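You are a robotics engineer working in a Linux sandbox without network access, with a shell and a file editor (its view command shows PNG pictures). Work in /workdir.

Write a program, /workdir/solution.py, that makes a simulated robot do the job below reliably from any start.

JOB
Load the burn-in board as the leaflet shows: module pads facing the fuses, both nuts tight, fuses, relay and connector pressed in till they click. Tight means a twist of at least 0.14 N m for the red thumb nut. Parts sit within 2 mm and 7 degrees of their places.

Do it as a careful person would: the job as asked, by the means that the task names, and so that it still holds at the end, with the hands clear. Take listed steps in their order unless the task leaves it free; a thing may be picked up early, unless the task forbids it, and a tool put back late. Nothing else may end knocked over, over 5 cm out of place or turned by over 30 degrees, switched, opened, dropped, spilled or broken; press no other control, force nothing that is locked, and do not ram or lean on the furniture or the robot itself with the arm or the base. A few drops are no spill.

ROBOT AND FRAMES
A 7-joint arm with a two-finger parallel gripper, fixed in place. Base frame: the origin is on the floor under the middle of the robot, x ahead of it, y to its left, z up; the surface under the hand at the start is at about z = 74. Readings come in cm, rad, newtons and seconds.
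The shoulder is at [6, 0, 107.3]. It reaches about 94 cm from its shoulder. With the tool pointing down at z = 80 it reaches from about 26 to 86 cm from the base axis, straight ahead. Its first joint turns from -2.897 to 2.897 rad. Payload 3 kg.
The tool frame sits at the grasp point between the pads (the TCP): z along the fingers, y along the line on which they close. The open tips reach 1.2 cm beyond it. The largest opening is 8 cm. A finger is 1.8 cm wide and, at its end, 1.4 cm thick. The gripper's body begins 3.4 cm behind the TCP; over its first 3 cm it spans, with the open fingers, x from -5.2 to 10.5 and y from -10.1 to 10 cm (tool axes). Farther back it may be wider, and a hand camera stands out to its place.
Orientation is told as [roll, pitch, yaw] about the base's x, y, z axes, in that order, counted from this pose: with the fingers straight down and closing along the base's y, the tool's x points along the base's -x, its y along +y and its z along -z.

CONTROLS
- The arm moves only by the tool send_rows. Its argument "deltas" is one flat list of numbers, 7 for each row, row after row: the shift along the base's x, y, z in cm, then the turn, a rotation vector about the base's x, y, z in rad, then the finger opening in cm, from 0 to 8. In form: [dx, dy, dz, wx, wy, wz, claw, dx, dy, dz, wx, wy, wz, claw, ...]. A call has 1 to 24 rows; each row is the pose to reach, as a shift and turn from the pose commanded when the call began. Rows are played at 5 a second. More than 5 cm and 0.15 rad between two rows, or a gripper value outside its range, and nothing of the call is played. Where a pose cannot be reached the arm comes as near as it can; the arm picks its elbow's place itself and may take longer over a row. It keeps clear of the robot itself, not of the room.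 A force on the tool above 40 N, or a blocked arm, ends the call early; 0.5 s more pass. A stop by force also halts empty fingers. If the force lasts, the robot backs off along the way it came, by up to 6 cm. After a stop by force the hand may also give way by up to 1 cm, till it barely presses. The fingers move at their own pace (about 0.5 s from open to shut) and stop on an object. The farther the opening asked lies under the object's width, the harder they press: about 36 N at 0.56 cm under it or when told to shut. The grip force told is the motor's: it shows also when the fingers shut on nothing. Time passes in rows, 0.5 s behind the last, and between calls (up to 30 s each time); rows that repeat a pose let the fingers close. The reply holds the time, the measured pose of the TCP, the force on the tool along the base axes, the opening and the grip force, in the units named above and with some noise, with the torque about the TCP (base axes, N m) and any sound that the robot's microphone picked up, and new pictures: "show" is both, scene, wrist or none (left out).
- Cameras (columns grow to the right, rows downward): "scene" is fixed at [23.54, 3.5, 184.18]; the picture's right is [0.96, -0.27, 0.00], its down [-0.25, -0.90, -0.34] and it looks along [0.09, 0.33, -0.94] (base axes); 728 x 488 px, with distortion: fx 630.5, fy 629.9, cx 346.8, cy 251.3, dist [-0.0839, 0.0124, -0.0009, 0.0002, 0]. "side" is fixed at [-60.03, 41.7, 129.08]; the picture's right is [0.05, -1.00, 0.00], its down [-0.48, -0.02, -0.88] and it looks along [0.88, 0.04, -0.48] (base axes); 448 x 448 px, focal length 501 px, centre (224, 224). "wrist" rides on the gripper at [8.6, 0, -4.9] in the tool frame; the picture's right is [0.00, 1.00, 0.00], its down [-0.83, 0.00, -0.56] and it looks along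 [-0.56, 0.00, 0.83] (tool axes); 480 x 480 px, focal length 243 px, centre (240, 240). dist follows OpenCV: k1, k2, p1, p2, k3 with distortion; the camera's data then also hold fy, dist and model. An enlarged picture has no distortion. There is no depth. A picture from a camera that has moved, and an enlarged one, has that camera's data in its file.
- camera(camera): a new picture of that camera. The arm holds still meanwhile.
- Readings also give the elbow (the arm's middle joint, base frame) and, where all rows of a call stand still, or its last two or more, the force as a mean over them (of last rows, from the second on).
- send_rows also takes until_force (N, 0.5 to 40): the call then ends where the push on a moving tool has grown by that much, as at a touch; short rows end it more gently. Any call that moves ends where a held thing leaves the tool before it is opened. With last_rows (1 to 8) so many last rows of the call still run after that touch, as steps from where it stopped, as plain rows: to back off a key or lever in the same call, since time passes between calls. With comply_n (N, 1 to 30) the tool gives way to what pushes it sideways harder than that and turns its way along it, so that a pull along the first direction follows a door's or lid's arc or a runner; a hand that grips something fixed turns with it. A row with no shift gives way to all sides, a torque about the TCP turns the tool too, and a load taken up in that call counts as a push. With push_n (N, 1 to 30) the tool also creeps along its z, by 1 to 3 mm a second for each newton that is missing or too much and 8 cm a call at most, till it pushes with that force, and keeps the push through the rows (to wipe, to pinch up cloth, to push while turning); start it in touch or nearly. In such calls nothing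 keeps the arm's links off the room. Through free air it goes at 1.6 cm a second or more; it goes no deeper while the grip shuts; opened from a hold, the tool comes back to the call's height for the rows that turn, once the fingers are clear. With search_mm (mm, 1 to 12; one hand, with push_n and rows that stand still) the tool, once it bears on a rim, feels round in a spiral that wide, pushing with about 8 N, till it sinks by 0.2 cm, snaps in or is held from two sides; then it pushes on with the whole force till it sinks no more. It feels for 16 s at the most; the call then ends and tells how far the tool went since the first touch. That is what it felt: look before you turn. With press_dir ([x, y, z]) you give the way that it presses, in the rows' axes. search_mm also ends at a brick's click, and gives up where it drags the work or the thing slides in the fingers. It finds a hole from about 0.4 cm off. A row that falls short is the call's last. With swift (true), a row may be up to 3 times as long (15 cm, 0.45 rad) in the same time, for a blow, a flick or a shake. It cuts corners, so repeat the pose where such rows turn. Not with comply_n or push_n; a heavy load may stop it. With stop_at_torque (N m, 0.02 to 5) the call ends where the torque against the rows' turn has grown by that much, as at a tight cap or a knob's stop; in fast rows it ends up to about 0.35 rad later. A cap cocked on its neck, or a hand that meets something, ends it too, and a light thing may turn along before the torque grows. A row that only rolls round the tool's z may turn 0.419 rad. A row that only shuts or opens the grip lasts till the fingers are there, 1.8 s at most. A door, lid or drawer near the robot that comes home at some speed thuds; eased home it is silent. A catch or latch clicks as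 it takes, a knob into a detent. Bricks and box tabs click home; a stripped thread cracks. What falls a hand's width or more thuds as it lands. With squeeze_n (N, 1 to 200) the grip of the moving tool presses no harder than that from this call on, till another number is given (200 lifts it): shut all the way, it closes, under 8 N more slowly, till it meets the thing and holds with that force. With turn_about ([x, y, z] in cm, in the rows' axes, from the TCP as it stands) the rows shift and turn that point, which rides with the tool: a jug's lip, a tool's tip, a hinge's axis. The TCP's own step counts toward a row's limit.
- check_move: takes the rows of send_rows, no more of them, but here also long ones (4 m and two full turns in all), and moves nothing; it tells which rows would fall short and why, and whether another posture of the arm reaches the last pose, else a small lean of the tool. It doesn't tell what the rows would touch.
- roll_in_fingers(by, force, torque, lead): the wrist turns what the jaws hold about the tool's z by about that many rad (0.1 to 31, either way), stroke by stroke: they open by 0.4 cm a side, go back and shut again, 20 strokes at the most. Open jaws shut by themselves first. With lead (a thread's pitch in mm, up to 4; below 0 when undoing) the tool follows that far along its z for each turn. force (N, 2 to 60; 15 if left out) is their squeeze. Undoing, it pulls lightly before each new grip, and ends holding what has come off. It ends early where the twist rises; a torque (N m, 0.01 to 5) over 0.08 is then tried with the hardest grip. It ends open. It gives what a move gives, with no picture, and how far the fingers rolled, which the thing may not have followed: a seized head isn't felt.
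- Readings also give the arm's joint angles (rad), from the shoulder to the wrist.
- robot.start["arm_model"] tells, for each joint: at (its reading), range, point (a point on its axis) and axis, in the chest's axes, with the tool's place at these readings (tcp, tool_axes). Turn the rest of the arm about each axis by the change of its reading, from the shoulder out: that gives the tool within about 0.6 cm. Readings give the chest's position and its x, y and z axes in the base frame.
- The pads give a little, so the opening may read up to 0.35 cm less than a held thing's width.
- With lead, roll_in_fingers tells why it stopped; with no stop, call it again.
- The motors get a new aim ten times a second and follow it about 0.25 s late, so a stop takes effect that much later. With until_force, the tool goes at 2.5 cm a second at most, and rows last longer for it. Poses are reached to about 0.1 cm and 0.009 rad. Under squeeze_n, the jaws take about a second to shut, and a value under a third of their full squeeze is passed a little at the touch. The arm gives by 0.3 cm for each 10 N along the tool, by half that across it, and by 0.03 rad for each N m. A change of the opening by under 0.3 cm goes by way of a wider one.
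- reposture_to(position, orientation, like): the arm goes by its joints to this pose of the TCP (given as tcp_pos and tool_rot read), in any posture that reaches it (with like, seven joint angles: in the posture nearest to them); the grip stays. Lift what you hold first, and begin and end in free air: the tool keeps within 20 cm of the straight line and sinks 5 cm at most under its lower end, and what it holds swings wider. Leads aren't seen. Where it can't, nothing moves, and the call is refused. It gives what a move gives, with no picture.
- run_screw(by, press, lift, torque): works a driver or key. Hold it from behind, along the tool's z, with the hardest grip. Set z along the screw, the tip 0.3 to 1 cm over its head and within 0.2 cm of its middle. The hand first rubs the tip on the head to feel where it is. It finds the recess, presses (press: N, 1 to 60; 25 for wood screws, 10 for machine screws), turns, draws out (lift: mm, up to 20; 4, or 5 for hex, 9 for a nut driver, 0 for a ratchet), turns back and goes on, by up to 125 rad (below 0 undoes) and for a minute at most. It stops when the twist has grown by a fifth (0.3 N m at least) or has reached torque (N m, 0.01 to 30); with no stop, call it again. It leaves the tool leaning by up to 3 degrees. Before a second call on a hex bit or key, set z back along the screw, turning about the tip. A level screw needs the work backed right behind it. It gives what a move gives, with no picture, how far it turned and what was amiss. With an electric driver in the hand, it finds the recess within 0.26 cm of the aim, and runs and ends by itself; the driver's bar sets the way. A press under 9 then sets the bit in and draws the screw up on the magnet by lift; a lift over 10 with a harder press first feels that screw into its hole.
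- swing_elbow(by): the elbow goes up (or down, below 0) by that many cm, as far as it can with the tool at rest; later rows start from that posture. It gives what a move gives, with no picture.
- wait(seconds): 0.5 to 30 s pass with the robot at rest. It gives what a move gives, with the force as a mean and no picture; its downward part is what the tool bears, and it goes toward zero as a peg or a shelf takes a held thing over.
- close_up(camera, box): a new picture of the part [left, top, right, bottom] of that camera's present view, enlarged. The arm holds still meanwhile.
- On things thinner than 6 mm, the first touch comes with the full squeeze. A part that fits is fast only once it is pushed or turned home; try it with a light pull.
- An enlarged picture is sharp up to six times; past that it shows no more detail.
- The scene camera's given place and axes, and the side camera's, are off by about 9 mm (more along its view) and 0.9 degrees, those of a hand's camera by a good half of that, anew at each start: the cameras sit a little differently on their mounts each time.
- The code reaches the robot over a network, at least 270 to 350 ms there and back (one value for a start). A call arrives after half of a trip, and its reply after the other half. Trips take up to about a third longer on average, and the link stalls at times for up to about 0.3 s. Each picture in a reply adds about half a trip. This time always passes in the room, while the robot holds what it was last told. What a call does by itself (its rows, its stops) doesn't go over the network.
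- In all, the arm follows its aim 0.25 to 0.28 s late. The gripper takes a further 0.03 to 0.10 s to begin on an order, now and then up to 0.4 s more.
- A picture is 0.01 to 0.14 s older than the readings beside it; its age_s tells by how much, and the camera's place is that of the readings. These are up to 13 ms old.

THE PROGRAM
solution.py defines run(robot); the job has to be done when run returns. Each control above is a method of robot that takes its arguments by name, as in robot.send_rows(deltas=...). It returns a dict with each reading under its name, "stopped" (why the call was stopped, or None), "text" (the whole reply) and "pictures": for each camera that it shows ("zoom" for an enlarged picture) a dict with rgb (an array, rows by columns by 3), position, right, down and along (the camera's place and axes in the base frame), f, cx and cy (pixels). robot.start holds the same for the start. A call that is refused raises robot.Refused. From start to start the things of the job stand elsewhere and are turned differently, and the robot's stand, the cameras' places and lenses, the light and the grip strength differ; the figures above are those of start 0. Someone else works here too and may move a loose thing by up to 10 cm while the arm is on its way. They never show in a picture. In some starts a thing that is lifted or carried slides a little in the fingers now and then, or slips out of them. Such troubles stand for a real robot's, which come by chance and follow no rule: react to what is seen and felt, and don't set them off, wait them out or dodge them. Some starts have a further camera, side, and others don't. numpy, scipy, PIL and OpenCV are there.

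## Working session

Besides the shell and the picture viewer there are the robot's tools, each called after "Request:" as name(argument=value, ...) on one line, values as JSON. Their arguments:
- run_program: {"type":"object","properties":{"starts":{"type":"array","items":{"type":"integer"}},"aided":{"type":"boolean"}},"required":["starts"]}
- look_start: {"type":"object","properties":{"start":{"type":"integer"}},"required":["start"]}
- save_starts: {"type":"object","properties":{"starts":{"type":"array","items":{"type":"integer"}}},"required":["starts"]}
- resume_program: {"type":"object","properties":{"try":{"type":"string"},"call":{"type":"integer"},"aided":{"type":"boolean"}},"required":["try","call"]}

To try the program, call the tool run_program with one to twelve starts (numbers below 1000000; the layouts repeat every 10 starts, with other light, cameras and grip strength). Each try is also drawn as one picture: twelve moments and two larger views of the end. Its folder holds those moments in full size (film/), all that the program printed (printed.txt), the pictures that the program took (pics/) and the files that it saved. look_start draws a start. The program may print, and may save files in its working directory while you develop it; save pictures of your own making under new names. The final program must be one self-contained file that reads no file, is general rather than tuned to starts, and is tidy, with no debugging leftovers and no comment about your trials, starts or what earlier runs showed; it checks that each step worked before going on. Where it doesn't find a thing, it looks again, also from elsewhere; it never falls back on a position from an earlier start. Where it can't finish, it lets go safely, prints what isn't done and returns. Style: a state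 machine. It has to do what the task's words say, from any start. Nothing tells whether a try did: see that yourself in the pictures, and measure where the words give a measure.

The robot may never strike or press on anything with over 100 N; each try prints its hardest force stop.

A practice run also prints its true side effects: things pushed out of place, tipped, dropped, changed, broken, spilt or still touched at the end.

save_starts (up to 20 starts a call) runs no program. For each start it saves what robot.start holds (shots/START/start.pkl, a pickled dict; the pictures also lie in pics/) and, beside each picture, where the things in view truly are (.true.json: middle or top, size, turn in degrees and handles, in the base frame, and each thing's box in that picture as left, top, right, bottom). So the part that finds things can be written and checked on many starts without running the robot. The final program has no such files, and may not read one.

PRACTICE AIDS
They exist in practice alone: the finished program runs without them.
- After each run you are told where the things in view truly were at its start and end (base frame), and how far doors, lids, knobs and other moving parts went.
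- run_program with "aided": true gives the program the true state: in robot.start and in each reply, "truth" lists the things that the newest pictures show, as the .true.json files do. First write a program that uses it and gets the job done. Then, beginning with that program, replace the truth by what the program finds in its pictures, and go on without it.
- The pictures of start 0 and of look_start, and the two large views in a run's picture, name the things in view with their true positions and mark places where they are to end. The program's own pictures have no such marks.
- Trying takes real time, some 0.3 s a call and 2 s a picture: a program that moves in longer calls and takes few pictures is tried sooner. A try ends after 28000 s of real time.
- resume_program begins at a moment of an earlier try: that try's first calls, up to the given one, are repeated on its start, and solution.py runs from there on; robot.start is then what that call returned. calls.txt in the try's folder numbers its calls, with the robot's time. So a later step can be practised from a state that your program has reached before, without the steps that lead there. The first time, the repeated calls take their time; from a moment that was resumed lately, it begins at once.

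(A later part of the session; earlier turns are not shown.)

```bash
cd /workdir && cat src/40_arm.py src/45_plan.py
```

```text
# ----------------------------------------------------------------------------------------- arm

TOOL_DOWN, DOWNWARD = np.diag([-1.0, 1.0, -1.0]), [0, 0, -1]
CAMERA = Pose((8.6, 0, -4.96), np.array([(0, 1, 0), (-0.8268, 0, -0.5625), (-0.5625, 0, 0.8268)]).T)
CAMERA_FOCAL, CAMERA_SIZE = 242.6, 480
ROW_SHIFT, ROW_TURN, ROW_ROLL, ROWS_A_CALL = 4.5, 0.14, 0.41, 20
TWIST_MIDDLE = 0.785  # the middle of the last joint's range, as a yaw counted from the arm's own heading


def tool_rotation(yaw, lean=(0, 0, 0)):
    return turn(lean) @ turn(EZ * yaw) @ TOOL_DOWN


def lean_and_yaw(rot):
    lean = align(-EZ, rot[:, 2])
    return turn_vector(lean), heading((lean.T @ rot @ TOOL_DOWN)[:, 0])


def nearest_turn(angle, near):
    return near + (angle - near + np.pi) % (2 * np.pi) - np.pi


class Waypoint(namedtuple("Waypoint", "pos lean yaw")):
    """A tool pose whose yaw keeps count of whole turns, so that the last joint stays in its range."""

    def at_least(self, z):
        return self._replace(pos=np.r_[self.pos[:2], max(self.pos[2], z)])


def rows_through(waypoints):
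    """Poses a row apart along straight lines between waypoints, with a pause at each."""
    poses = []
    for start, end in zip(waypoints, waypoints[1:]):
        shift, lean, yaw = (b - a for a, b in zip(start, end))
        count = int(np.ceil(max(np.linalg.norm(shift) / ROW_SHIFT, (np.linalg.norm(lean) + abs(yaw)) / ROW_TURN) - 1e-3))
        poses += [Pose(start.pos + shift * t, tool_rotation(start.yaw + yaw * t, start.lean + lean * t))
                  for t in np.minimum(np.arange(1, count + 2) / max(count, 1), 1)] if count else []
    return poses


class Kinematics:
    """The arm's joints, to tell beforehand whether and how a pose can be reached."""

    def __init__(self, start):
        model = start["arm_model"]
        chest = Pose(start["chest position"], np.array(start["chest axes"]).T)
        self.zero, self.limits = np.array(model["at"]), np.array(model["range"])
        self.points, self.axes = chest @ model["point"], unit(np.array(model["axis"]) @ chest.rot.T)
        self.tool = chest @ Pose(model["tcp"], np.array(model["tool_axes"]).T)
        self.shoulder = self.points[0]

    def forward(self, joints):
        """The tool's pose, and a point on and the direction of each joint's axis."""
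        moved, points, axes = Pose(), [], []
        for angle, point, axis in zip(joints - self.zero, self.points, self.axes):
            points.append(moved @ point)
            axes.append(moved.rot @ axis)
            rot = turn(axis * angle)
            moved = moved @ Pose(point - rot @ point, rot)
        return moved @ self.tool, np.array(points), np.array(axes)

    def azimuth(self, point):
        return heading(point - self.shoulder)

    def distance(self, point):
        return float(np.linalg.norm((point - self.shoulder)[:2]))

    def solve(self, pose):
        """Joint angles for a pose, clear of the limits and in the arm's usual posture; or None."""
        azimuth = self.azimuth(pose.pos - 20 * pose.rot[:, 2])
        twist = nearest_turn(lean_and_yaw(pose.rot)[1] - azimuth, TWIST_MIDDLE)
        low, high = self.limits[:, 0] + 0.1, self.limits[:, 1] - 0.1
        low[[2, 4]], high[[2, 4]] = (-0.6, -1.4), (0.6, 1.4)
        joints = np.clip([azimuth, 0.5, 0, 2.0, 0, 0.6, -twist], low, high)
        weight = np.array([1, 1, 1, 30, 30, 30])
        for _ in range(25):
            tool, points, axes = self.forward(joints)
            error = tool.step_to(pose) * weight
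            if np.linalg.norm(error) < 0.05:
                return joints
            ease = np.array([1, 1, 0.3, 1, 1, 1, 1]) * np.where((joints <= low) | (joints >= high), 0.05, 1)
            slopes = np.c_[np.cross(axes, tool.pos - points), axes].T * weight[:, None] * ease
            step = ease * (slopes.T @ np.linalg.solve(slopes @ slopes.T + 2 * np.eye(6), error))
            joints = np.clip(joints + step / max(1, np.abs(step).max() / 0.4), low, high)
        return None


class Arm:
    """Moves and pictures, in absolute poses."""

    def __init__(self, robot):
        self.robot = robot
        self.reading = robot.start
        self.kinematics = Kinematics(robot.start)
        self.mount, self.gain = Pose(), 1.0
        self.bias, self.biases = np.zeros(3), []
        self.aim = self.pose
        self.opening = min(self.width, 8.0)
        self.snapped = False  # whether a catch has been heard to take

    @property
    def pose(self):
        rot = Rotation.from_euler("xyz", self.reading["tool_rot"]).as_matrix()
        return Pose(self.reading["tcp_pos"] + self.bias, rot @ TOOL_DOWN)

    @property
    def joints(self):
        return np.array(self.reading["joint angles"])

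    @property
    def width(self):
        return self.reading["width"]

    @property
    def force(self):
        return np.array(self.reading.get("mean force", self.reading["ft_force"]))

    @property
    def twist(self):
        return self.reading["ft_torque"][2]

    def call(self, control, **arguments):
        """Run a control that leaves the tool at a place of its own choosing."""
        self.reading = getattr(self.robot, control)(**arguments)
        self.aim = self.pose
        self.snapped |= any(sound in str(self.reading.get("heard")) for sound in ("snap", "click"))
        return self.reading

    def play(self, poses, **options):
        """Send poses as rows; gives the reason for a stop, or None."""
        while poses:
            rows, poses = poses[:ROWS_A_CALL], poses[ROWS_A_CALL:]
            deltas = [float(value) for pose in rows for value in (*self.aim.step_to(pose), self.opening)]
            stopped = self.call("send_rows", deltas=deltas, **options)["stopped"]
            if stopped and "left the tool" in stopped and self.opening > 0:
                # The part was let go on purpose, so the move goes on from the nearest row.
                gaps = [np.linalg.norm(self.aim.step_to(pose) * (1, 1, 1, 30, 30, 30)) for pose in rows]
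                poses = rows[np.argmin(gaps):] + poses
            elif stopped:
                return stopped
            elif "push_n" not in options:
                self.aim = rows[-1]
        return None

    def line(self, goal, pace=ROW_SHIFT, **options):
        """Go straight from the commanded pose to a goal, by `pace` cm a row."""
        step = self.aim.step_to(goal)
        count = int(max(np.linalg.norm(step[:3]) / pace, np.linalg.norm(step[3:]) / ROW_TURN)) + 1
        return self.play([self.aim.nudged(step * row / count) for row in range(1, count + 1)], **options)

    def shift(self, height, pace=ROW_SHIFT, **options):
        return self.line(self.aim.raised(height), pace, **options)

    def through(self, waypoints):
        """Go through free air by way of waypoints."""
        stopped = self.play(rows_through(waypoints))
        lag = self.aim.step_to(self.pose)
        self.aim = self.aim.nudged(lag * (0.3 if np.linalg.norm(lag[:3]) < 1 else 1))
        return stopped

    def waypoint(self, pose, joints):
        """A pose as a waypoint, with the yaw on the turn that these joint angles give it."""
        lean, yaw = lean_and_yaw(pose.rot)
        return Waypoint(pose.pos, lean, nearest_turn(yaw, self.kinematics.azimuth(pose.pos) - joints[6]))

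    def reposture(self):
        """Take the usual posture, if the arm finds a way to it; gives the reason for a stop, or None."""
        joints, reading = self.kinematics.solve(self.pose), self.reading
        if joints is not None:
            with suppress(self.robot.Refused):
                return self.call("reposture_to", position=list(reading["tcp_pos"]), orientation=list(reading["tool_rot"]),
                                 like=joints.tolist())["stopped"]
        return None

    def settle(self, goal, tolerance, tries=4):
        """Work off the joints' stiction until the tool stands over the goal."""
        for _ in range(tries):
            error = self.pose.step_to(goal)
            twisted = np.linalg.norm(error[3:]) > 0.009
            if np.linalg.norm(error[:2]) < tolerance and abs(error[2]) < 3 * tolerance and not twisted:
                break
            self.play([self.aim.nudged(error * np.repeat([0.7, 0.7 * twisted], 3))])

    def roll(self, angle, opening, shift=None, pace=ROW_ROLL, **options):
        """Shift, set the fingers and then turn the tool about the vertical; gives the reason for a stop, or None."""
        rows = [] if shift is None else [(*shift, 0, 0, 0, self.opening)]
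        shift = np.zeros(3) if shift is None else shift
        rows += [(*shift, 0, 0, yaw, opening) for yaw in np.linspace(0, angle, int(abs(angle) / pace) + 2)]
        start, self.opening = self.aim, opening
        if not self.call("send_rows", deltas=[float(value) for row in rows for value in row], **options)["stopped"]:
            self.aim = start.nudged(np.array(rows[-1][:6]))
        return self.reading["stopped"]

    def grip(self, opening, **options):
        self.opening = float(np.clip(opening, 0, 8))
        return self.play([self.aim], **options)

    def bear_down(self, force, **options):
        """Push straight down with a force for a while."""
        return self.play([self.aim] * 5, push_n=force, press_dir=DOWNWARD, **options)

    def look(self, point=None, half=None):
        """A picture from the hand, enlarged to show `half` cm to each side of a point."""
        if point is None:
            picture = self.robot.camera(camera="wrist")["pictures"]["wrist"]
        else:
            local = (self.pose @ CAMERA @ self.mount).inv @ point
            scale = CAMERA_FOCAL / max(local[2], 3.0)
            size = np.clip(half * scale, CAMERA_SIZE / 12, CAMERA_SIZE / 2)
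            middle = np.clip(CAMERA_SIZE / 2 + local[:2] * scale, size, CAMERA_SIZE - size)
            corners = [float(value) for value in (*(middle - size), *(middle + size))]
            picture = self.robot.close_up(camera="wrist", box=corners)["pictures"]["zoom"]
        view = View(picture, self.mount, self.gain)
        view.tool = view.told @ CAMERA.inv
        view.blockers = [(fingers(self.width), view.tool)]
        # The tool's reading is a little off from the camera's, by which all things are placed.
        self.biases.append(view.tool.pos - self.reading["tcp_pos"])
        self.bias = np.median(self.biases, axis=0)
        return view


# ------------------------------------------------------------------------------------ planning

PLAY = 0.7  # how much wider than a part the fingers open
MAX_LEAN = 62 * DEG
STAGING_MIDDLE, STAGING_HALF = (0, -3), (48, 14)  # the part of the table to lay things down on
HAND = np.concatenate([
    Shape(box("", 0, 0, 4.0, 20.4, -5.0, -3.4), box("", 0, 0, 6.4, 20.6, -10, -5.0), box("", -4.4, 0, 2.4, 7, -8.4, -4.5),
          box("", 6, 0, 7, 3, -10, -8), rod("", 0, 0, 10, -26, -10)).surface(1.0),
    CAMERA @ Shape(box("", 0, 0.58, 2.5, 2.75, -3.6, -0.9)).surface(0.7)])
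WRIST = unit(Shape(box("", 0, 0, 2, 2, -1, 1)).surface(0.5)) * 7

# Ways to bear on a hold: the room kept round the fingers, their shift along the tool's x, and a cost.
STANCES = [(margin, shift, extra + 0.6 * abs(shift))
           for margin, extra in ((0.35, 0), (0.15, 1)) for shift in (0, 0.3, -0.3, 0.6, -0.6, 0.9, -0.9)]

# The tool's pose in the part's frame, what it bears on, and where the part is to go.
Move = namedtuple("Move", "grasp hold target cost")


@lru_cache(maxsize=None)
def finger_points(*widths):
    return np.concatenate([fingers(width).surface(0.3) for width in widths])


@lru_cache(maxsize=32)
def approaches(holds):
    """All the pairs of a hold and a tool orientation, in the part's frame, that closes on it."""
    pairs = [(hold, turn(hold.axis * angle) @ np.c_[hold.across, closing, np.cross(hold.across, closing)])
             for hold in holds for closing in (hold.axis, -hold.axis) for angle in np.arange(0, 360, 3) * DEG]
    return [hold for hold, _ in pairs], np.array([rot for _, rot in pairs])


def weakness(hold, grasp):
    """A cost for the pads bearing on too little of the part."""
    cover = hold.cover(grasp)
    if hold.strip:
        return np.inf if cover < 0.55 else 0
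    return np.inf if cover * hold.area < 0.08 else max(0.35 / (cover * hold.area) - 0.5, 0)


class Planner:
    """Chooses grasps, viewpoints and routes that the arm reaches and that touch nothing."""

    def __init__(self, kinematics, terrain):
        self.kinematics, self.terrain = kinematics, terrain
        self.solved = {}

    def joints(self, tool):
        """The joint angles that reach a tool pose with the wrist clear of everything, or None."""
        key = (*np.round(tool.pos / 1.5), *np.round(tool.rot[:, 1:].ravel() * 30))
        if key not in self.solved:
            joints = self.kinematics.solve(tool)
            if joints is not None and self.terrain.intrusion(WRIST + self.kinematics.forward(joints)[1][4], 2) > 0:
                joints = None
            self.solved[key] = joints
        return self.solved[key]

    def reaches(self, tool):
        """Whether the arm can come straight down to a pose."""
        return all(self.joints(tool.raised(height)) is not None for height in (0, 4.5, 9))

    def headroom(self, tool, margin, cargo=()):
        """How far the hand, at any opening, and what it carries stay over the things below."""
        points = np.concatenate([HAND, finger_points(0, 3, 6, 8)[::3], np.reshape(cargo, (-1, 3))])
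        return -self.terrain.intrusion(tool @ points, margin)

    def vantage(self, point, poses):
        """The first of some poses that is free and in reach, swung about a point as far as needed."""
        axis = unit(np.cross(point - self.kinematics.shoulder, EZ)) * np.sign(self.kinematics.distance(point) - 45)
        for yaw in (0, 0.7, -0.7, 1.5, -1.5, 2.3, -2.3, np.pi):
            for lean in (0, 10, 20, 30, 42):
                for pose in poses:
                    pose = pose.swung(turn(axis * lean * DEG) @ turn(EZ * yaw), point)
                    if self.headroom(pose, 0.8) > 1.5 and self.joints(pose) is not None:
                        return pose
        return None

    def backed_off(self, kind, hold, grasp, pose, margin):
        """A grasp drawn up along the pads till the hand is clear with the part at a pose."""
        tool = pose @ grasp
        lift = max(self.terrain.intrusion(tool @ finger_points(hold.width, hold.width + PLAY), margin) + kind.clearance,
                   self.terrain.intrusion(tool @ HAND, 0.8) + 0.4, 0)
        up = pose.rot[2] - grasp.rot[:, 1] * (pose.rot[2] @ grasp.rot[:, 1])
        return grasp.shifted(up * lift / (up @ up))

    def along_ridge(self, kind, pose, facing):
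        """A direction for the tool's x: as given, or so that the fingers close across a ridge that a round part is on."""
        points = pose @ kind.points
        sunk = points[self.terrain.intrusions(points, 0.1) > 0.1] * (1, 1, 0)
        chord = max((a - b for a, b in product(sunk, sunk)), key=np.linalg.norm, default=np.zeros(3))
        return unit(chord) * np.copysign(1, chord @ facing) if kind.round and np.linalg.norm(chord) > 1.3 else facing

    def options(self, holds, pose, targets, facing, max_lean):
        """(cost, approach, target, stance) numbers for a move, cheapest first, before any check for room."""
        holds, rots = approaches(holds)
        ups = np.array([target.rot[2] for target, _ in targets])
        shoulder = self.kinematics.shoulder
        homeward = np.array([unit((shoulder - target.pos) * (1, 1, 0)) @ target.rot for target, _ in targets])
        pick = np.arccos(np.clip(-rots[:, :, 2] @ pose.rot[2], -1, 1))[:, None]
        place = np.arccos(np.clip(-rots[:, :, 2] @ ups.T, -1, 1))
        costs = (np.array([hold.cost for hold in holds]) + 0.15 * (1 - rots[:, :, 0] @ (facing @ pose.rot)))[:, None]
        costs = costs + pick + 1.3 * place + 0.1 * (1 - rots[:, :, 0] @ homeward.T) + [cost for _, cost in targets]
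        costs[(pick > MAX_LEAN) | (place > max_lean)] = np.inf
        costs = costs[..., None] + [stance[2] for stance in STANCES]
        order = np.flatnonzero(np.isfinite(costs))
        order = order[np.argsort(costs.flat[order])]
        return zip(costs.flat[order], *np.unravel_index(order, costs.shape))

    def plan(self, kind, holds, pose, targets, facing, max_lean=MAX_LEAN, sway=0.0):
        """The best move of a part to one of some (pose, cost) targets, or None.

        `facing` is the direction in which the tool's x had best point at the pick.
        """
        options = self.options(holds, pose, targets, facing, max_lean)
        holds, rots = approaches(holds)
        best, picks = None, {}
        for cost, approach, number, stance in options:
            limit = best.cost - 0.05 if best else np.inf
            if cost >= limit:
                break
            hold, target = holds[approach], targets[number][0]
            if (approach, stance) not in picks:
                picks[approach, stance] = self.pick(kind, hold, rots[approach], pose, *STANCES[stance][:2])
            grasp, weak = picks[approach, stance]
            if cost + weak >= limit:
                continue
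            pointing = (target @ grasp).rot[:, 2]
            ease = np.clip(angle_between(pointing, -EZ) - 30 * DEG, 0, sway)
            if ease:
                target = kind.swayed(target, turn(unit(np.cross(pointing, -EZ)) * ease))
            grasp = self.backed_off(kind, hold, grasp, target, 0.15)
            cost += weakness(hold, grasp)
            if cost < limit and self.reaches(target @ grasp):
                if self.backed_off(kind, hold, grasp, pose, 0.15).step_to(grasp)[:3] @ pose.rot[2] > -0.02:
                    best = Move(grasp, hold, target, cost)
        return best

    def pick(self, kind, hold, rot, pose, margin, shift):
        """The deepest grasp from one direction on a part where it lies, and a cost for its weakness."""
        grasp = self.backed_off(kind, hold, Pose(hold.aim + rot @ (shift, 0, PAD / 2 - TIP), rot), pose, margin)
        weak = weakness(hold, grasp)
        return grasp, weak if weak < np.inf and self.reaches(pose @ grasp) else np.inf

    def pinching(self, kind, pose, seat):
        """The move that takes a flat fuse by its top end, to be set in once it is swung upright; or None."""
        grasp = min((same @ PINCH for same in kind.symmetries), key=lambda grasp: (pose @ grasp).rot[2, 2])
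        tool, hold = pose @ grasp, kind.holds[0]
        if angle_between(tool.rot[:, 2], -EZ) > 0.2 or not self.reaches(tool):
            return None
        if np.linalg.norm(self.backed_off(kind, hold, grasp, pose, 0.2).pos - grasp.pos) > 0.08:
            return None
        swung = align(grasp.rot[:, 2], -EZ) @ grasp.rot
        return Move(grasp, hold, min((seat @ same for same in kind.symmetries),
                                     key=lambda target: target.rot @ swung[:, 0] @ seat.rot[:, 1]), 0)

    def spots(self):
        """A few places on the table, roomy and in easy reach, to lay a part down on."""
        table, step = self.terrain.table, 5
        room = cv2.distanceTransform(np.uint8(self.terrain.heights < 0.05), cv2.DIST_L2, 3)[::step, ::step]
        flat = np.moveaxis(np.indices(room.shape), 0, -1) * step * Terrain.CELL + Terrain.CORNER
        points = table @ np.dstack([flat, np.zeros(room.shape)])
        reach = np.linalg.norm((points - self.kinematics.shoulder)[..., :2], axis=-1)
        merit = np.minimum(room * Terrain.CELL, 5.5) - 0.08 * np.abs(reach - 50) - 0.01 * np.abs(flat[..., 0])
        merit[(np.abs(flat - STAGING_MIDDLE) > STAGING_HALF).any(-1) | (room * Terrain.CELL < 3)] = -np.inf
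        spots = []
        while len(spots) < 3 and merit.max() > -np.inf:
            best = np.unravel_index(merit.argmax(), merit.shape)
            spots.append(points[best])
            merit[np.linalg.norm(flat - flat[best], axis=-1) < 12] = -np.inf
        return spots

    def staging(self, kind, pose, facing):
        """A move that rests a part as usual in the open, or else lays it so that this can follow."""
        table, spots = self.terrain.table, self.spots()
        holds = kind.holds + kind.spare_holds + (() if kind.round else kind.rough_holds(pose))
        for rest in kind.rests[:1] + sorted(kind.rests[1:], key=tilt):
            for spot in spots:
                # A lying part is best taken with its top away from the robot, and a fuse the other way round.
                top = unit((spot - self.kinematics.shoulder) * (1, 1, 0)) * (-1 if kind in FUSES.values() else 1)
                staged = [kind.resting(table.rot @ turn(EZ * yaw) @ rest, spot) for yaw in kind.yaws(rest, 30 * DEG)]
                targets = [(place @ same, (1 - place.rot[:, 2] @ top) * (1 if kind in FUSES.values() else 3))
                           for place in staged for same in kind.symmetries]
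                move = self.plan(kind, holds, pose, targets, facing, sway=kind.sway)
                if move:
                    return move
        return None

    def slides(self, kind, pose):
        """(merit, way, length) for the straight pushes that a part can follow; the merit is the room at their end."""
        middle = pose @ kind.shape.middle
        points = middle + 0.8 * (pose @ kind.points - middle)
        caught = max(self.terrain.intrusion(points, 0), 0)
        ways = [turn(EZ * yaw) @ self.terrain.table.rot[:, 0] for yaw in np.arange(0, 360, 15) * DEG]
        rings = np.concatenate([np.array(ways) * (kind.shape.radius + room) for room in (0, 0.7, 1.4, 2.1)])
        for way in ways:
            for length in np.arange(0.5, 12, 0.5):
                end = self.terrain.floor(middle + way * length)
                if self.terrain.intrusion(points + way * length, 0) > caught + 0.2:
                    break
                if length > 1 and (self.terrain.table.inv @ end)[1] > TABLE_FRONT + 5:
                    yield np.mean(self.terrain.intrusions(end + rings, 0) < 0.15) - 0.03 * length, way, length

    def nudging(self, kind, pose):
        """The shut fingers' poses before and after a push that brings a part toward the open; or None."""
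        points, middle, tips = pose @ kind.points, pose @ kind.shape.middle, finger_points(0)
        for _, way, length in sorted(self.slides(kind, pose), key=lambda slide: -slide[0]):
            rear, strokes = ((middle - points) @ way).max(), []
            for quarter, aside in product(range(4), (0, 0.4, -0.4)):
                rot = tool_rotation(heading(way) + quarter * np.pi / 2)
                back = rear + 0.3 + (tips[tips[:, 2] > 0] @ rot.T @ way).max()
                start = Pose(middle - way * back + np.cross(EZ, way) * aside, rot)
                path = [start.shifted(way * run) for run in np.linspace(0, length + 0.3, int(2 * length) + 2)]
                lift = max(max(self.terrain.intrusion(tool @ tips, 0.15) + 0.12,
                               self.terrain.intrusion(tool @ HAND, 0.8) + 0.4) for tool in path)
                lift = max(lift, (points[:, 2].min() + middle[2]) / 2 - 0.2 + TIP - start.pos[2])
                strokes.append((lift + 0.3 * abs(aside), len(strokes), path[0].raised(lift), path[-1].raised(lift)))
            for _, _, start, end in sorted(strokes):
                if start.pos[2] - TIP < points[:, 2].max() - 0.25 and self.reaches(start) and self.reaches(end):
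                    return start, end
        return None

    def route(self, start, goal, cargo):
        """Waypoints between two: up as far as needed, across clear of the leaflet and the arm's base, and down."""
        table, shoulder, found = self.terrain.table, self.kinematics.shoulder, []
        middle = Waypoint(*((a + b) / 2 for a, b in zip(start, goal)))
        depth = (table.inv @ middle.pos)[1]
        least = min(40, np.linalg.norm(start.pos - goal.pos))
        for shift in {0, np.clip(depth + 2, 0, 12), np.clip(depth + 12, 0, 25)}:
            via = middle.pos - shift * table.rot[:, 1]
            via += unit((via - shoulder) * (1, 1, 0)) * max(least - self.kinematics.distance(via), 0)
            path = [start, goal] if np.allclose(via, middle.pos) else [start, middle._replace(pos=via), goal]
            needed = [(pose.pos[2], 1.2 - self.headroom(pose, 2, cargo)) for pose in rows_through(path)]
            cruise = max((z + lift for z, lift in needed if lift > 0), default=0)
            path = [start, *(point.at_least(cruise) for point in path), goal]
            found.append((len(rows_through(path)), shift, path))
        return min(found)[2]
```

```bash
cd /workdir && sed -n 1,330p src/50_job.py
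```

```text
# ----------------------------------------------------------------------------------------- job

# Stations for the hand camera: its place in the board's frame, and the hand's yaw, pitch and roll.
OVERVIEW = ((0, -13, 43), 0, 0.2, 0)
CALIBRATION = [((0, 0, 30), 0, 0.55, 0), ((-14, -3, 24), -1.4, 0, 0), ((-16, -14, 28), 0, 0, 0),
               ((0, -10, 26), 0, 0, -0.5), ((0, -9, 17), 0, 0, 0), ((0, -10, 26), 0, 0, 0.5),
               ((16, -14, 28), 0, 0, 0), ((14, -3, 24), 1.4, 0, 0)]
# Where a part is to lie in the tool's frame for the first and for the second of its close-ups.
CLOSE_UPS = [[(7, 0, 11), (4, 7, 11), (4, -7, 11)], [(0, 0, 6), (0, 0, 10)]]
PLATE_WEIGHT = 2.2
# How far a held part is likely to be off, along and about the tool's axes: as a rule, and after a swing.
HELD_SPREAD = np.array([0.08, 0.08, 0.06, 0.005, 0.025, 0.005])
SWUNG_SPREAD = np.array([0.2, 0.06, 0.2, 0.005, 0.15, 0.005])
NUT_LEAD = 0.1 / (2 * np.pi)  # cm for each rad
NUT_GRIP, NUT_OPENING = 1.55, 3.0  # the TCP's height over a nut's foot, and the opening that clears the nut
STROKE_START = -3.4  # the last joint's angle before a stroke on a nut
QUICK_STROKE, SLOW_STROKE = (5.3, ROW_ROLL), (1.5, 0.07)  # the longest turn in one grip, and its turn a row
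NUT_STEP = 0.025  # rad between two readings of the twist
WIGGLE = 0.2  # rad
PRESS_FORCES = (12, 22, 30)
TRIES_A_STEP = 10


class Setback(Exception):
    """Something has not worked; the job goes on by freeing the hand and looking again."""


class Job:
    """The state machine: each state is a method that acts and returns the next state."""

    def __init__(self, robot):
        self.arm = Arm(robot)
        self.world = self.planner = None
        self.done = {}  # the parts that are set in, by the slot's name
        self.slot = self.part = self.move = self.seat = None
        self.held = None  # the pose, in the tool's frame, of the part in the hand
        self.taken_at = self.taken_width = None  # the tool's pose and opening when it closed on that part
        self.onward = None  # the state that follows the pick
        self.tries = self.surveys = 0
        self.misses = 0  # the picks that have failed in a row

    def run(self, state):
        while state:
            try:
                state = state()
            except (Setback, self.arm.robot.Refused, ArithmeticError, LookupError, ValueError, cv2.error) as setback:
                print(f"{self.slot.name if self.slot else 'setting up'}: {setback}")
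                self.tries += 1
                state = None if state == self.finish else self.recover if self.tries < 2 * TRIES_A_STEP else self.finish

    # ---- getting about

    def replan(self, but=None):
        self.planner = Planner(self.arm.kinematics, self.world.terrain(but))

    @property
    def holding(self):
        return self.held is not None and self.arm.width > 0.6 * self.taken_width

    def check(self, stopped):
        """Make sure that a move has run to its end, with the part still in the hand."""
        if self.held is not None and not self.holding:
            raise Setback("the part has slipped out of the fingers")
        if stopped:
            raise Setback(stopped)

    def travel(self, goal):
        """Take the tool through free air to a pose."""
        arm, joints = self.arm, self.planner.joints(goal)
        if joints is None:
            raise Setback("out of reach")
        cargo = () if self.held is None else self.held @ self.part.kind.points
        for _ in range(3):
            self.mend_posture()
            start, end = arm.waypoint(arm.aim, arm.joints), arm.waypoint(goal, joints)
            self.check(arm.through(self.planner.route(start, end, cargo)))
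            if np.abs(arm.pose.step_to(goal) * (1, 1, 1, 15, 15, 15)).max() < 1.2:
                return
        raise Setback("the arm fell short")

    def mend_posture(self):
        """Bring the elbow back up once it has drifted to one side; by the joints only high over the table."""
        arm = self.arm
        if arm.joints[1] > 0.35 and abs(arm.joints[2]) > 0.6:
            self.check(arm.call("swing_elbow", by=20)["stopped"])
        if abs(arm.joints[2]) > 0.9:
            self.check(arm.shift(max(10 - self.planner.headroom(arm.pose, 8), 0)))
            self.check(arm.reposture())

    def view_from(self, point, poses):
        pose = self.planner.vantage(point, poses)
        if pose is None:
            raise Setback("no place to look from")
        if self.held is None:
            self.arm.opening = 8.0
        self.travel(pose)

    def come_down(self, goal, height):
        """Line the open fingers up at a height over a pose, and lower them to it by feel."""
        arm, above = self.arm, goal.raised(height)
        self.check(arm.line(above, 1.0))
        arm.settle(above, 0.08)
        if not arm.shift(goal.pos[2] + 0.3 - arm.pose.pos[2], 0.5, until_force=4):
            arm.shift(goal.pos[2] - arm.pose.pos[2] - 0.05, 0.2, until_force=3)
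        if arm.pose.pos[2] - goal.pos[2] > 0.25:
            raise Setback("the fingers came down on something")

    def go_to_station(self, eye, yaw, pitch, roll, subject=(0, 0, 0)):
        board = self.world.board
        rot = tool_rotation(heading(board.rot[:, 1]) + yaw) @ turn((roll, pitch, 0))
        self.view_from(board @ subject, [Pose(board @ eye - rot @ CAMERA.pos, rot)])

    # ---- states: finding things

    def find_board(self):
        """Find the board roughly, in the scene picture or else by looking round from the hand."""
        score, board = spot_board(View(self.arm.robot.camera(camera="scene")["pictures"]["scene"]))
        guesses = [board] if score > 0.2 else []
        guesses += [flat_pose(6 + 50 * np.cos(azimuth), 50 * np.sin(azimuth), TABLE_GUESS + 8, azimuth - np.pi / 2)
                    for azimuth in (0, 0.8, -0.8, 1.6, -1.6)]
        for guess in guesses:
            self.world = World(guess)
            self.replan()
            self.go_to_station(*OVERVIEW)
            view = self.arm.look()
            score, board = spot_board(view)
            if score > 0.3:
                self.world = World(board)
                self.arm.gain = self.arm.gain * white_balance(view, board)
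                return self.calibrate
        raise Setback("the board is not in sight")

    def calibrate(self):
        """Work out how the hand camera sits, from views of the board."""
        self.replan()
        views = []
        for station in CALIBRATION:
            self.go_to_station(*station)
            views.append(self.arm.look(self.world.board.pos, 16))
        result = calibrate(views, self.world.board)
        if result is None:
            raise Setback("the camera could not be calibrated")
        self.arm.mount, self.world = result[0], World(result[1])
        return self.survey

    def survey(self):
        """Look over the whole table, each time from other places, and find all that is loose."""
        world, arm, round_ = self.world, self.arm, self.surveys
        self.surveys += 1
        self.replan()
        self.go_to_station(*OVERVIEW)
        views = [arm.look()]
        if not world.find_board(views[0]):
            raise Setback("the board is not where it was")
        if self.done:
            views.append(arm.look(world.board.pos, 15))
            world.drop_absent(views[-1])
            self.done = {name: part for name, part in self.done.items() if part in world.parts}
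        for x in (-28, 28):
            aside = (0, 9, -9)[round_ % 3]
            self.go_to_station((x + aside, -7, 45 - abs(aside)), aside * 0.04, 0.25, 0, (x, 0, 0))
            views.append(arm.look())
            views += [arm.look(world.board @ (x + dx, y, -1), 18) for dx in (-14, 14) for y in (-12, 13)]
        if not world.find_fixtures(views) and round_ < 2 and not self.done:
            raise Setback("a tray or the leaflet is not in sight")
        world.parts = [part for part in world.parts if part.installed]
        world.find_parts(views)
        world.find_clutter(views)
        return self.choose

    def look_nearby(self):
        """Look for a part round the place where it was last seen."""
        place = self.world.ground.floor(self.part.middle)
        if self.part in self.world.parts:
            self.world.parts.remove(self.part)
        self.replan()
        rot = tool_rotation(self.arm.kinematics.azimuth(place))
        self.view_from(place, [Pose(place - rot @ (0, 0, 28), rot)])
        self.world.find_parts([self.arm.look(), self.arm.look(place, 14)])
        return self.survey if self.world.missing(self.part.kind) else self.choose

    # ---- states: one part after the other

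    def target(self):
        """The pose that the part is to have in its slot."""
        seat = self.world.board @ self.slot.pose
        if self.slot.kind is HOOD:
            module = self.done[self.slot.name.replace("hood", "module")]
            seat = Pose(np.r_[(module.pose @ (LENS, 0, 2))[:2], seat.pos[2]], seat.rot)
        return seat

    def plan(self, part, staging):
        """The best move for a part into the slot, or else, if allowed, to a better place."""
        self.replan(but=part)
        kind, facing = part.kind, self.planner.along_ridge(part.kind, part.pose, self.arm.aim.rot[:, 0])
        targets = [(self.target() @ same, 0) for same in kind.symmetries]
        move, self.onward = self.planner.plan(kind, kind.holds, part.pose, targets, facing, kind.max_lean), self.carry
        if not move and kind in FUSES.values():
            move, self.onward = self.planner.pinching(kind, part.pose, self.target()), self.swing_upright
        if not move and staging:
            move, self.onward = self.planner.staging(kind, part.pose, facing), self.lay_down
        return move

    def choose(self):
        """Take the leaflet's next step, and the part that is easiest to get for it."""
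        slot = next((slot for slot in STEPS if slot.name not in self.done), None)
        self.part = self.seat = None
        if slot is not self.slot:
            self.slot, self.tries, self.arm.snapped = slot, 0, False
        if slot is None or self.tries >= TRIES_A_STEP:
            return self.finish
        if isinstance(slot, Twist):
            return self.reach_nut
        choices = []
        parts = self.world.loose(slot.kind)
        for part in [part for part in parts if self.world.on_board(part) and part.troubles < 3] or parts:
            move = self.plan(part, staging=False)
            choices.append(((move.cost if move else 10) + 3 * part.troubles, len(choices), part, move))
            if choices[-1][0] < 0.5:
                break
        if not choices:
            self.tries += 1
            return self.survey
        self.part, self.move = min(choices)[2:]
        return self.inspect

    def inspect(self):
        """Place the part exactly from two close-ups, and plan its move."""
        part, arm = self.part, self.arm
        yaw = lean_and_yaw((part.pose @ self.move.grasp).rot)[1] if self.move else arm.kinematics.azimuth(part.middle)
        rot, radius = tool_rotation(yaw), part.kind.shape.radius
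        self.replan()
        views = []
        for offsets in CLOSE_UPS:
            self.view_from(part.middle, [Pose(part.middle - rot @ (at + EZ * (radius - 1.5)), rot) for at in offsets])
            views.append(arm.look(part.middle, radius + 2))
        if not self.world.locate(part, views):
            self.world.refuted.append(part)
            raise Setback("the part is not where it was seen")
        self.move = self.plan(part, staging=True)
        if not self.move or self.misses >= 2:
            return self.nudge
        self.seat = None if self.onward == self.lay_down else self.world.board.inv @ self.move.target
        return self.pick

    def nudge(self):
        """Push a part that the fingers cannot get hold of toward the open."""
        arm, part, self.misses = self.arm, self.part, 0
        stroke = None if part.kind is PLATE else self.planner.nudging(part.kind, part.pose)
        if not stroke:
            raise Setback("no room to take the part")
        start, end = stroke
        self.replan()
        arm.opening = 0
        self.travel(start.raised(4))
        self.come_down(start, 2.5)
        arm.line(arm.aim.shifted(end.pos - start.pos), 0.4, until_force=3)
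        part.pose = part.pose.shifted((arm.pose.pos - start.pos) * (1, 1, 0))
        back = arm.aim.shifted(0.3 * unit(start.pos - end.pos))
        self.check(arm.play([back.raised(height) for height in (0, 1, 4)]))
        self.tries += 1
        return self.look_nearby

    def pick(self):
        """Come down round the part, close on it and lift it."""
        arm, part, hold = self.arm, self.part, self.move.hold
        goal = part.pose @ self.move.grasp
        height = (part.pose @ part.kind.points)[:, 2].max() + 0.8 - (goal @ finger_points(hold.width))[:, 2].min()
        self.misses += 1
        self.replan()
        arm.opening = hold.width + PLAY
        self.travel(goal.raised(height + 1.5))
        self.come_down(goal, height)
        self.replan(but=part)
        self.close_on_part()
        self.check(arm.shift(2.0, 0.7))
        self.misses = 0
        return self.work_loose if self.overloaded() else self.onward

    def close_on_part(self):
        """Shut the fingers, which draws the part to their middle."""
        arm, hold = self.arm, self.move.hold
        arm.grip(0, squeeze_n=hold.squeeze)
        if not -hold.give < arm.width - hold.width < 0.25:
            raise Setback(f"the fingers closed to {arm.width:.2f} cm, not on the part")
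        self.taken_at, self.taken_width = arm.pose, arm.width
        held = arm.pose.inv @ self.part.pose
        held = held.swung(align(held.rot @ hold.axis, EY * np.sign(held.rot[1] @ hold.axis)), held @ hold.centre)
        self.held = held.shifted(-EY * (held @ hold.centre)[1])

    def overloaded(self):
        """Whether more than the part hangs on the fingers."""
        arm, weight = self.arm, EZ * PLATE_WEIGHT * (self.part.kind is PLATE)
        if np.linalg.norm(arm.force + weight) < 1.4:
            return False
        arm.call("wait", seconds=0.5)
        return np.linalg.norm(arm.force + weight) > 1.2

    def work_loose(self):
        """Free a part that has caught on its tray by twisting it to and fro, and lay it in the open."""
        arm, part = self.arm, self.part
        twists = np.outer(np.sin(np.arange(1, 17) * np.pi / 4), FREE[5]) * (WIGGLE if part.kind.round else WIGGLE / 8)
        arm.line(self.taken_at, 0.5, until_force=8)
        for _ in range(3):
            arm.play([arm.aim.nudged(twist) for twist in twists], push_n=5, press_dir=DOWNWARD)
            self.check(arm.shift(0.7, 0.3))
            self.check(arm.play([arm.aim.nudged(twist) for twist in twists]))
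            for _ in range(2):
                arm.shift(-1.2, 0.3, until_force=6)
                self.check(arm.shift(0.7, 0.3))
                if not self.overloaded():
                    self.check(arm.shift(2.0, 0.7))
                    self.move = self.move._replace(target=part.kind.resting(part.pose.rot, self.planner.spots()[0]))
                    return self.lay_down
            arm.shift(-1.2, 0.3, until_force=6)
        self.let_go()
        raise Setback("the part is caught on something")

    def lay_down(self):
        """Lay the part down at a better place."""
        self.travel((self.move.target @ self.held.inv).raised(2.5))
        self.set_down(self.move.target @ self.held.inv)
        self.tries += 0.5
        return self.choose

    def look_in_hand(self, guesses=None, spread=HELD_SPREAD):
        """See how the part sits in the fingers, where it may have slid down; gives the picture."""
        arm, part = self.arm, self.part
```

```bash
cd /workdir && sed -n 330,640p src/50_job.py
```

```text
        arm, part = self.arm, self.part
        down = unit(EZ - arm.pose.rot[2])
        guesses = guesses or [self.held.shifted(down * slide) for slide in (0, 0.3, 0.6, 0.9)]
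        view = arm.look(arm.pose @ self.held @ part.kind.shape.middle, max(part.kind.shape.radius + 1, 5.5))
        part.pose = view.tool @ self.held
        if not self.world.locate_in_hand(part, view, [view.tool @ guess for guess in guesses], spread):
            raise Setback("the part does not sit well in the fingers")
        self.held = view.tool.inv @ part.pose
        return view

    def set_down(self, goal):
        """Lower the held part till it touches, about at a pose of the tool, and let it go."""
        arm = self.arm
        if not arm.line(arm.aim.nudged(arm.pose.step_to(goal.raised(0.5))), 0.5, until_force=3):
            arm.settle(goal.raised(0.5), 0.15)
            arm.shift(-1.5, 0.1, until_force=2)
        self.let_go()

    def let_go(self):
        arm = self.arm
        self.part.pose, self.held = arm.pose @ self.held, None
        arm.grip(self.move.hold.width + PLAY)
        self.check(arm.play([arm.aim.raised(height) for height in (0.4, 0.9, 1.5, 3, 5.5)]))

    def swing_upright(self):
        """Hook the fuse's blade under the plate's edge, and draw it round that till it points down."""
        arm, world = self.arm, self.world
        rot = tool_rotation(heading(world.board.rot[:, 1]))

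        def station(y, z):
            return Pose(world.board @ (PLATE_EDGE + (0, y, z)) - rot @ (self.held @ PIVOT), rot)

        self.travel(station(*SWING[0]).raised(1.5))
        if not world.track_board(self.look_in_hand()):
            raise Setback("the board is not where it was")
        arm.play([arm.aim.nudged(arm.pose.step_to(station(*SWING[0])))], squeeze_n=LIGHT_PINCH)
        blocked = any(arm.line(station(y, z), 0.3, until_force=8) for y, z in SWING[1:])
        arm.play([arm.aim] * 2, squeeze_n=FULL_SQUEEZE)
        self.check(blocked and "the fuse has caught on the plate")
        self.held = self.held.swung(align(self.held.rot[:, 2], -EZ), self.held @ PIVOT).shifted(SWING_SLIP)
        self.check(arm.line(station(-3, 1.8)))
        self.look_in_hand([self.held.swung(turn(EY * lag * DEG), self.held @ PIVOT).shifted(EZ * slide)
                           for lag in range(-45, 16, 10) for slide in (0, 0.2)], SWUNG_SPREAD)
        if angle_between(self.held.rot[:, 2], -EZ) > 26 * DEG:
            raise Setback("the fuse has not come upright")
        return self.carry

    def carry(self):
        """Bring the part over its slot, and see how it sits in the hand and where the board is."""
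        self.travel(self.seated.raised(self.slot.depth + 3))
        self.check(self.arm.shift(-1.5, 0.5, until_force=5))
        if self.world.track_board(self.look_in_hand()):
            return self.insert
        self.tries += 1
        return self.follow_board if self.tries < TRIES_A_STEP else self.put_back

    def follow_board(self):
        """Find the board again, with or without a part in the hand."""
        self.replan(but=self.part)
        self.go_to_station(*OVERVIEW)
        if not self.world.find_board(self.arm.look()):
            raise Setback("the board is not in sight")
        self.replan(but=self.part)
        return self.choose if self.held is None else self.carry

    @property
    def seated(self):
        """The tool's pose with the held part in its slot."""
        return self.world.board @ self.seat @ self.held.inv

    @property
    def entered(self):
        return self.arm.snapped or self.arm.pose.pos[2] - self.seated.pos[2] < self.slot.entered

    def insert(self):
        """Lower the part into its slot, feeling for the mouth if it does not go straight in."""
        arm, slot, seated = self.arm, self.slot, self.seated
        mouth = seated.raised(slot.depth + 0.3)
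        self.check(arm.line(arm.aim.nudged(arm.pose.step_to(mouth)), 0.5, until_force=5))
        arm.settle(mouth, 0.08 if slot.kind.round else 0.05, tries=3)
        arm.shift(seated.pos[2] - 0.2 - arm.pose.pos[2], 0.2, until_force=5)
        self.check(None)
        # A straight push comes first, since feeling about would cock a part that is in the mouth already.
        for options in ({}, {"search_mm": 4}):
            if not self.entered:
                arm.bear_down(9, **options)
        if not self.entered:
            raise Setback("the part does not go in")
        if slot.kind is NUT:
            return self.start_nut
        if slot.clicks:
            return self.press
        self.let_go()
        return self.verify

    def start_nut(self):
        """Leave the nut standing on its stud, with the open fingers round it."""
        arm, nut = self.arm, self.part
        nut.pose, self.held = arm.pose @ self.held, None
        arm.grip(NUT_OPENING)
        self.check(arm.line(Pose(nut.pose.pos + EZ * NUT_GRIP, tool_rotation(lean_and_yaw(arm.aim.rot)[1])), 0.5))
        self.look_at_nut(nut)
        return self.check_nut

    def check_nut(self):
        """A nut comes to stand on the start of its thread; upside down it slides on to the plate."""
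        nut = self.part
        if self.gap(nut) > 0.85:
            raise Setback("the nut has not gone onto its stud")
        if self.gap(nut) > 0.25:
            return self.accept
        print(f"{self.slot.name}: it is upside down and has to be turned over")
        nut.pose = nut.pose @ NUT.flip
        self.check(self.arm.shift(3, 1.5))
        self.tries += 1
        return self.choose

    def look_at_nut(self, nut):
        """See how far a nut stands over the plate, looking from the front of the board."""
        arm, world = self.arm, self.world
        yaw = nearest_turn(heading(world.board.rot[:, 1]), arm.kinematics.azimuth(nut.middle))
        swing = yaw - arm.waypoint(arm.aim, arm.joints).yaw
        if abs(swing) > 0.6 or arm.opening < NUT_OPENING:
            self.check(arm.roll(swing, NUT_OPENING))
        view = arm.look(nut.middle, 5.5)
        world.track_board(view)
        seat = min((world.board @ (x, y, PLATE_TOP) for x, y in STUDS), key=lambda seat: np.linalg.norm(seat - nut.middle))
        start = Pose(np.r_[seat[:2], max(nut.pose.pos[2], seat[2])], world.board.rot)
        pose, share = world.fit_on_axis(nut, view, start)
        if share < 0.3:
            raise Setback("the nut is not seen on its stud")
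        nut.pose = Pose(np.r_[seat[:2], pose.pos[2]], start.rot)

    def reach_nut(self):
        """Put the open fingers round a nut on its stud, unless they are there."""
        arm, nut = self.arm, self.done[self.slot.nut]
        if np.linalg.norm(arm.pose.pos - nut.pose.pos - EZ * NUT_GRIP) > 0.5:
            rot = tool_rotation(heading(self.world.board.rot[:, 1]))
            arm.opening = NUT_OPENING
            self.replan()
            self.travel(Pose(nut.pose.pos + EZ * (NUT_GRIP + 2.5), rot))
            self.look_at_nut(nut)
            self.come_down(Pose(nut.pose.pos + EZ * NUT_GRIP, rot), 1.5)
        return self.run_down

    def stroke(self, nut, angle, pace, torque):
        """Take a new grip on a nut and turn it; tells whether the twist has risen to the torque."""
        arm = self.arm
        self.check(arm.roll(min(arm.joints[6] - STROKE_START, angle + 0.3), NUT_OPENING))
        astray = nut.pose.pos + EZ * (NUT_GRIP - NUT_LEAD * angle) - arm.pose.pos
        stopped = arm.roll(-angle, 0, shift=0.7 * astray, pace=pace, stop_at_torque=torque)
        if stopped and "torque" in stopped:
            return True
        self.check(stopped)
        nut.pose = nut.pose.raised(-NUT_LEAD * angle)
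        return False

    def gap(self, nut):
        return (self.world.board.inv @ nut.pose.pos)[2] - PLATE_TOP

    def run_down(self):
        """Spin the nut down its stud, by as many turns as it stands over the plate."""
        nut, (longest, pace), bears = self.done[self.slot.nut], QUICK_STROKE, False
        for _ in range(4):
            if self.gap(nut) < (0.2 if bears else 0.06):
                return self.tighten if self.slot.torque else self.leave_nut
            angle = self.gap(nut) / NUT_LEAD
            strokes = int(np.ceil(angle / longest))
            bears = any(self.stroke(nut, angle / strokes, pace, 0.12) for _ in range(strokes))
            self.look_at_nut(nut)
        raise Setback("the nut does not run down")

    def tighten(self):
        """Turn the nut on, slowly, till the twist has risen to the step's torque and stays there."""
        nut, torque = self.done[self.slot.nut], self.slot.torque
        if not any(self.stroke(nut, *SLOW_STROKE, torque) and self.draw_up(torque) for _ in range(10)):
            raise Setback("the nut does not come tight")
        self.look_at_nut(nut)
        if self.gap(nut) > 0.2:
            raise Setback("the nut has stuck over the plate")
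        return self.leave_nut

    def draw_up(self, torque):
        """Turn a gripped nut by small steps; tells whether the twist, read at rest, reaches the torque."""
        for _ in range(15):
            self.check(self.arm.play([self.arm.aim.nudged(-NUT_STEP * FREE[5])]))
            if self.arm.twist >= torque:
                print(f"{self.slot.name}: {self.arm.twist:.2f} N m")
                return True
        return False

    def leave_nut(self):
        self.arm.opening = NUT_OPENING
        self.check(self.arm.play([self.arm.aim.raised(height) for height in (0, 1.2, 3.5)]))
        self.done[self.slot.name] = self.done[self.slot.nut]
        return self.choose

    def press_till_snap(self, home):
        """Push down, harder and harder, till the part is heard to snap in or the tool sinks past a pose."""
        arm = self.arm
        for force in PRESS_FORCES:
            if not arm.snapped and arm.pose.pos[2] > home.pos[2] - 0.2:
                arm.bear_down(force)
        arm.bear_down(1)

    def press(self):
        """Press the held part home."""
        self.press_till_snap(self.seated)
        self.let_go()
        return self.verify if self.arm.snapped else self.look_at_slot

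    def press_on_top(self):
        """Press a part that stands in its holder home with the shut fingers, which cannot cock it."""
        arm, seat = self.arm, self.world.board @ self.seat
        top = (seat @ self.part.kind.points)[:, 2].max()
        touch = Pose(np.r_[seat.pos[:2], top + TIP], tool_rotation(heading(self.world.board.rot[:, 1])))
        arm.grip(0)
        self.check(arm.line(touch.raised(1.5), 1.5))
        arm.settle(touch.raised(1.5), 0.08)
        arm.shift(-1.7, 0.3, until_force=5)
        self.press_till_snap(touch)
        self.check(arm.shift(5, 1.5))
        arm.grip(NUT_OPENING)
        return self.verify

    def verify(self):
        """See that the part sits in its slot; one that has not been heard to snap in has to sit right down."""
        world, part = self.world, self.part
        view = self.arm.look(part.middle, max(part.kind.shape.radius + 1, 5.5))
        world.track_board(view)
        seat = world.board @ self.seat
        part.pose, share = fit([view], part.kind.shape, seat, SLIDING, others=world.things(but=part))
        leeway = 0.25 if not self.slot.clicks else 0.5 if self.arm.snapped else 0.07
        if share < 0.35 or part.kind.difference(seat, part.pose)[0] > leeway:
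            raise Setback("the part does not sit in its place")
        return self.accept

    def accept(self):
        self.world.install(self.part)
        self.done[self.slot.name] = self.part
        print(f"{self.slot.name}: {'clicked home' if self.slot.clicks and self.arm.snapped else 'in place'}")
        return self.choose

    # ---- states: clearing up

    def recover(self):
        """Draw the hand up, put back what it still holds, and look again."""
        arm = self.arm
        if self.holding and self.tries < TRIES_A_STEP + 3 and not arm.shift(2.5, 0.3, until_force=6):
            return self.put_back
        self.free_hand()
        if self.slot is None:
            return self.survey if self.surveys else self.find_board
        if self.part is None:
            return self.follow_board
        self.part.troubles += 1
        if self.seat and np.linalg.norm(self.part.pose.pos - self.world.board @ self.seat.pos) < 6:
            return self.look_at_slot
        return self.look_nearby if self.part.troubles % 3 else self.survey

    def look_at_slot(self):
        """See whether a part that has left the fingers over its slot has gone into it."""
        world, part, slot = self.world, self.part, self.slot
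        seat, rot = world.board @ self.seat, tool_rotation(heading(world.board.rot[:, 1]))
        self.replan()
        self.view_from(seat.pos, [Pose(seat.pos + EZ * (part.kind.shape.radius / 2 + 8), rot)])
        view = self.arm.look(seat @ part.kind.shape.middle, max(part.kind.shape.radius + 1, 5.5))
        world.track_board(view)
        seat = world.board @ self.seat
        pose, share = world.fit_on_axis(part, view, seat.raised(slot.entered / 2))
        offset = pose.pos - seat.pos
        if share < 0.4 or np.linalg.norm(offset[:2]) > 0.2 or not -0.15 < offset[2] < slot.entered or part.troubles > 4:
            self.seat = None
            return self.look_nearby
        part.pose = pose
        if slot.kind is NUT:
            return self.check_nut
        return self.press_on_top if slot.clicks else self.verify

    def free_hand(self):
        arm = self.arm
        if self.held is not None:
            self.part.pose, self.held = arm.pose @ self.held, None
        if arm.opening < arm.width + 0.1 and arm.width > 0.2:
            arm.grip(arm.width + PLAY)
        arm.shift(4, 0.8, until_force=10)

    def put_back(self):
        """Put the part back where it was taken from."""
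        self.travel(self.taken_at.raised(3))
        self.set_down(self.taken_at)
        self.part.troubles += 1
        return self.look_nearby

    def finish(self):
        """Tell what is not done, and draw the hand away."""
        for slot in STEPS:
            if slot.name not in self.done:
                print(f"not done: {slot.name}")
        if self.holding:
            self.arm.shift(-15, 0.5, until_force=4)
        self.free_hand()
        self.arm.shift(6, 2, until_force=10)


def run(robot):
    job = Job(robot)
    job.run(job.find_board)
```

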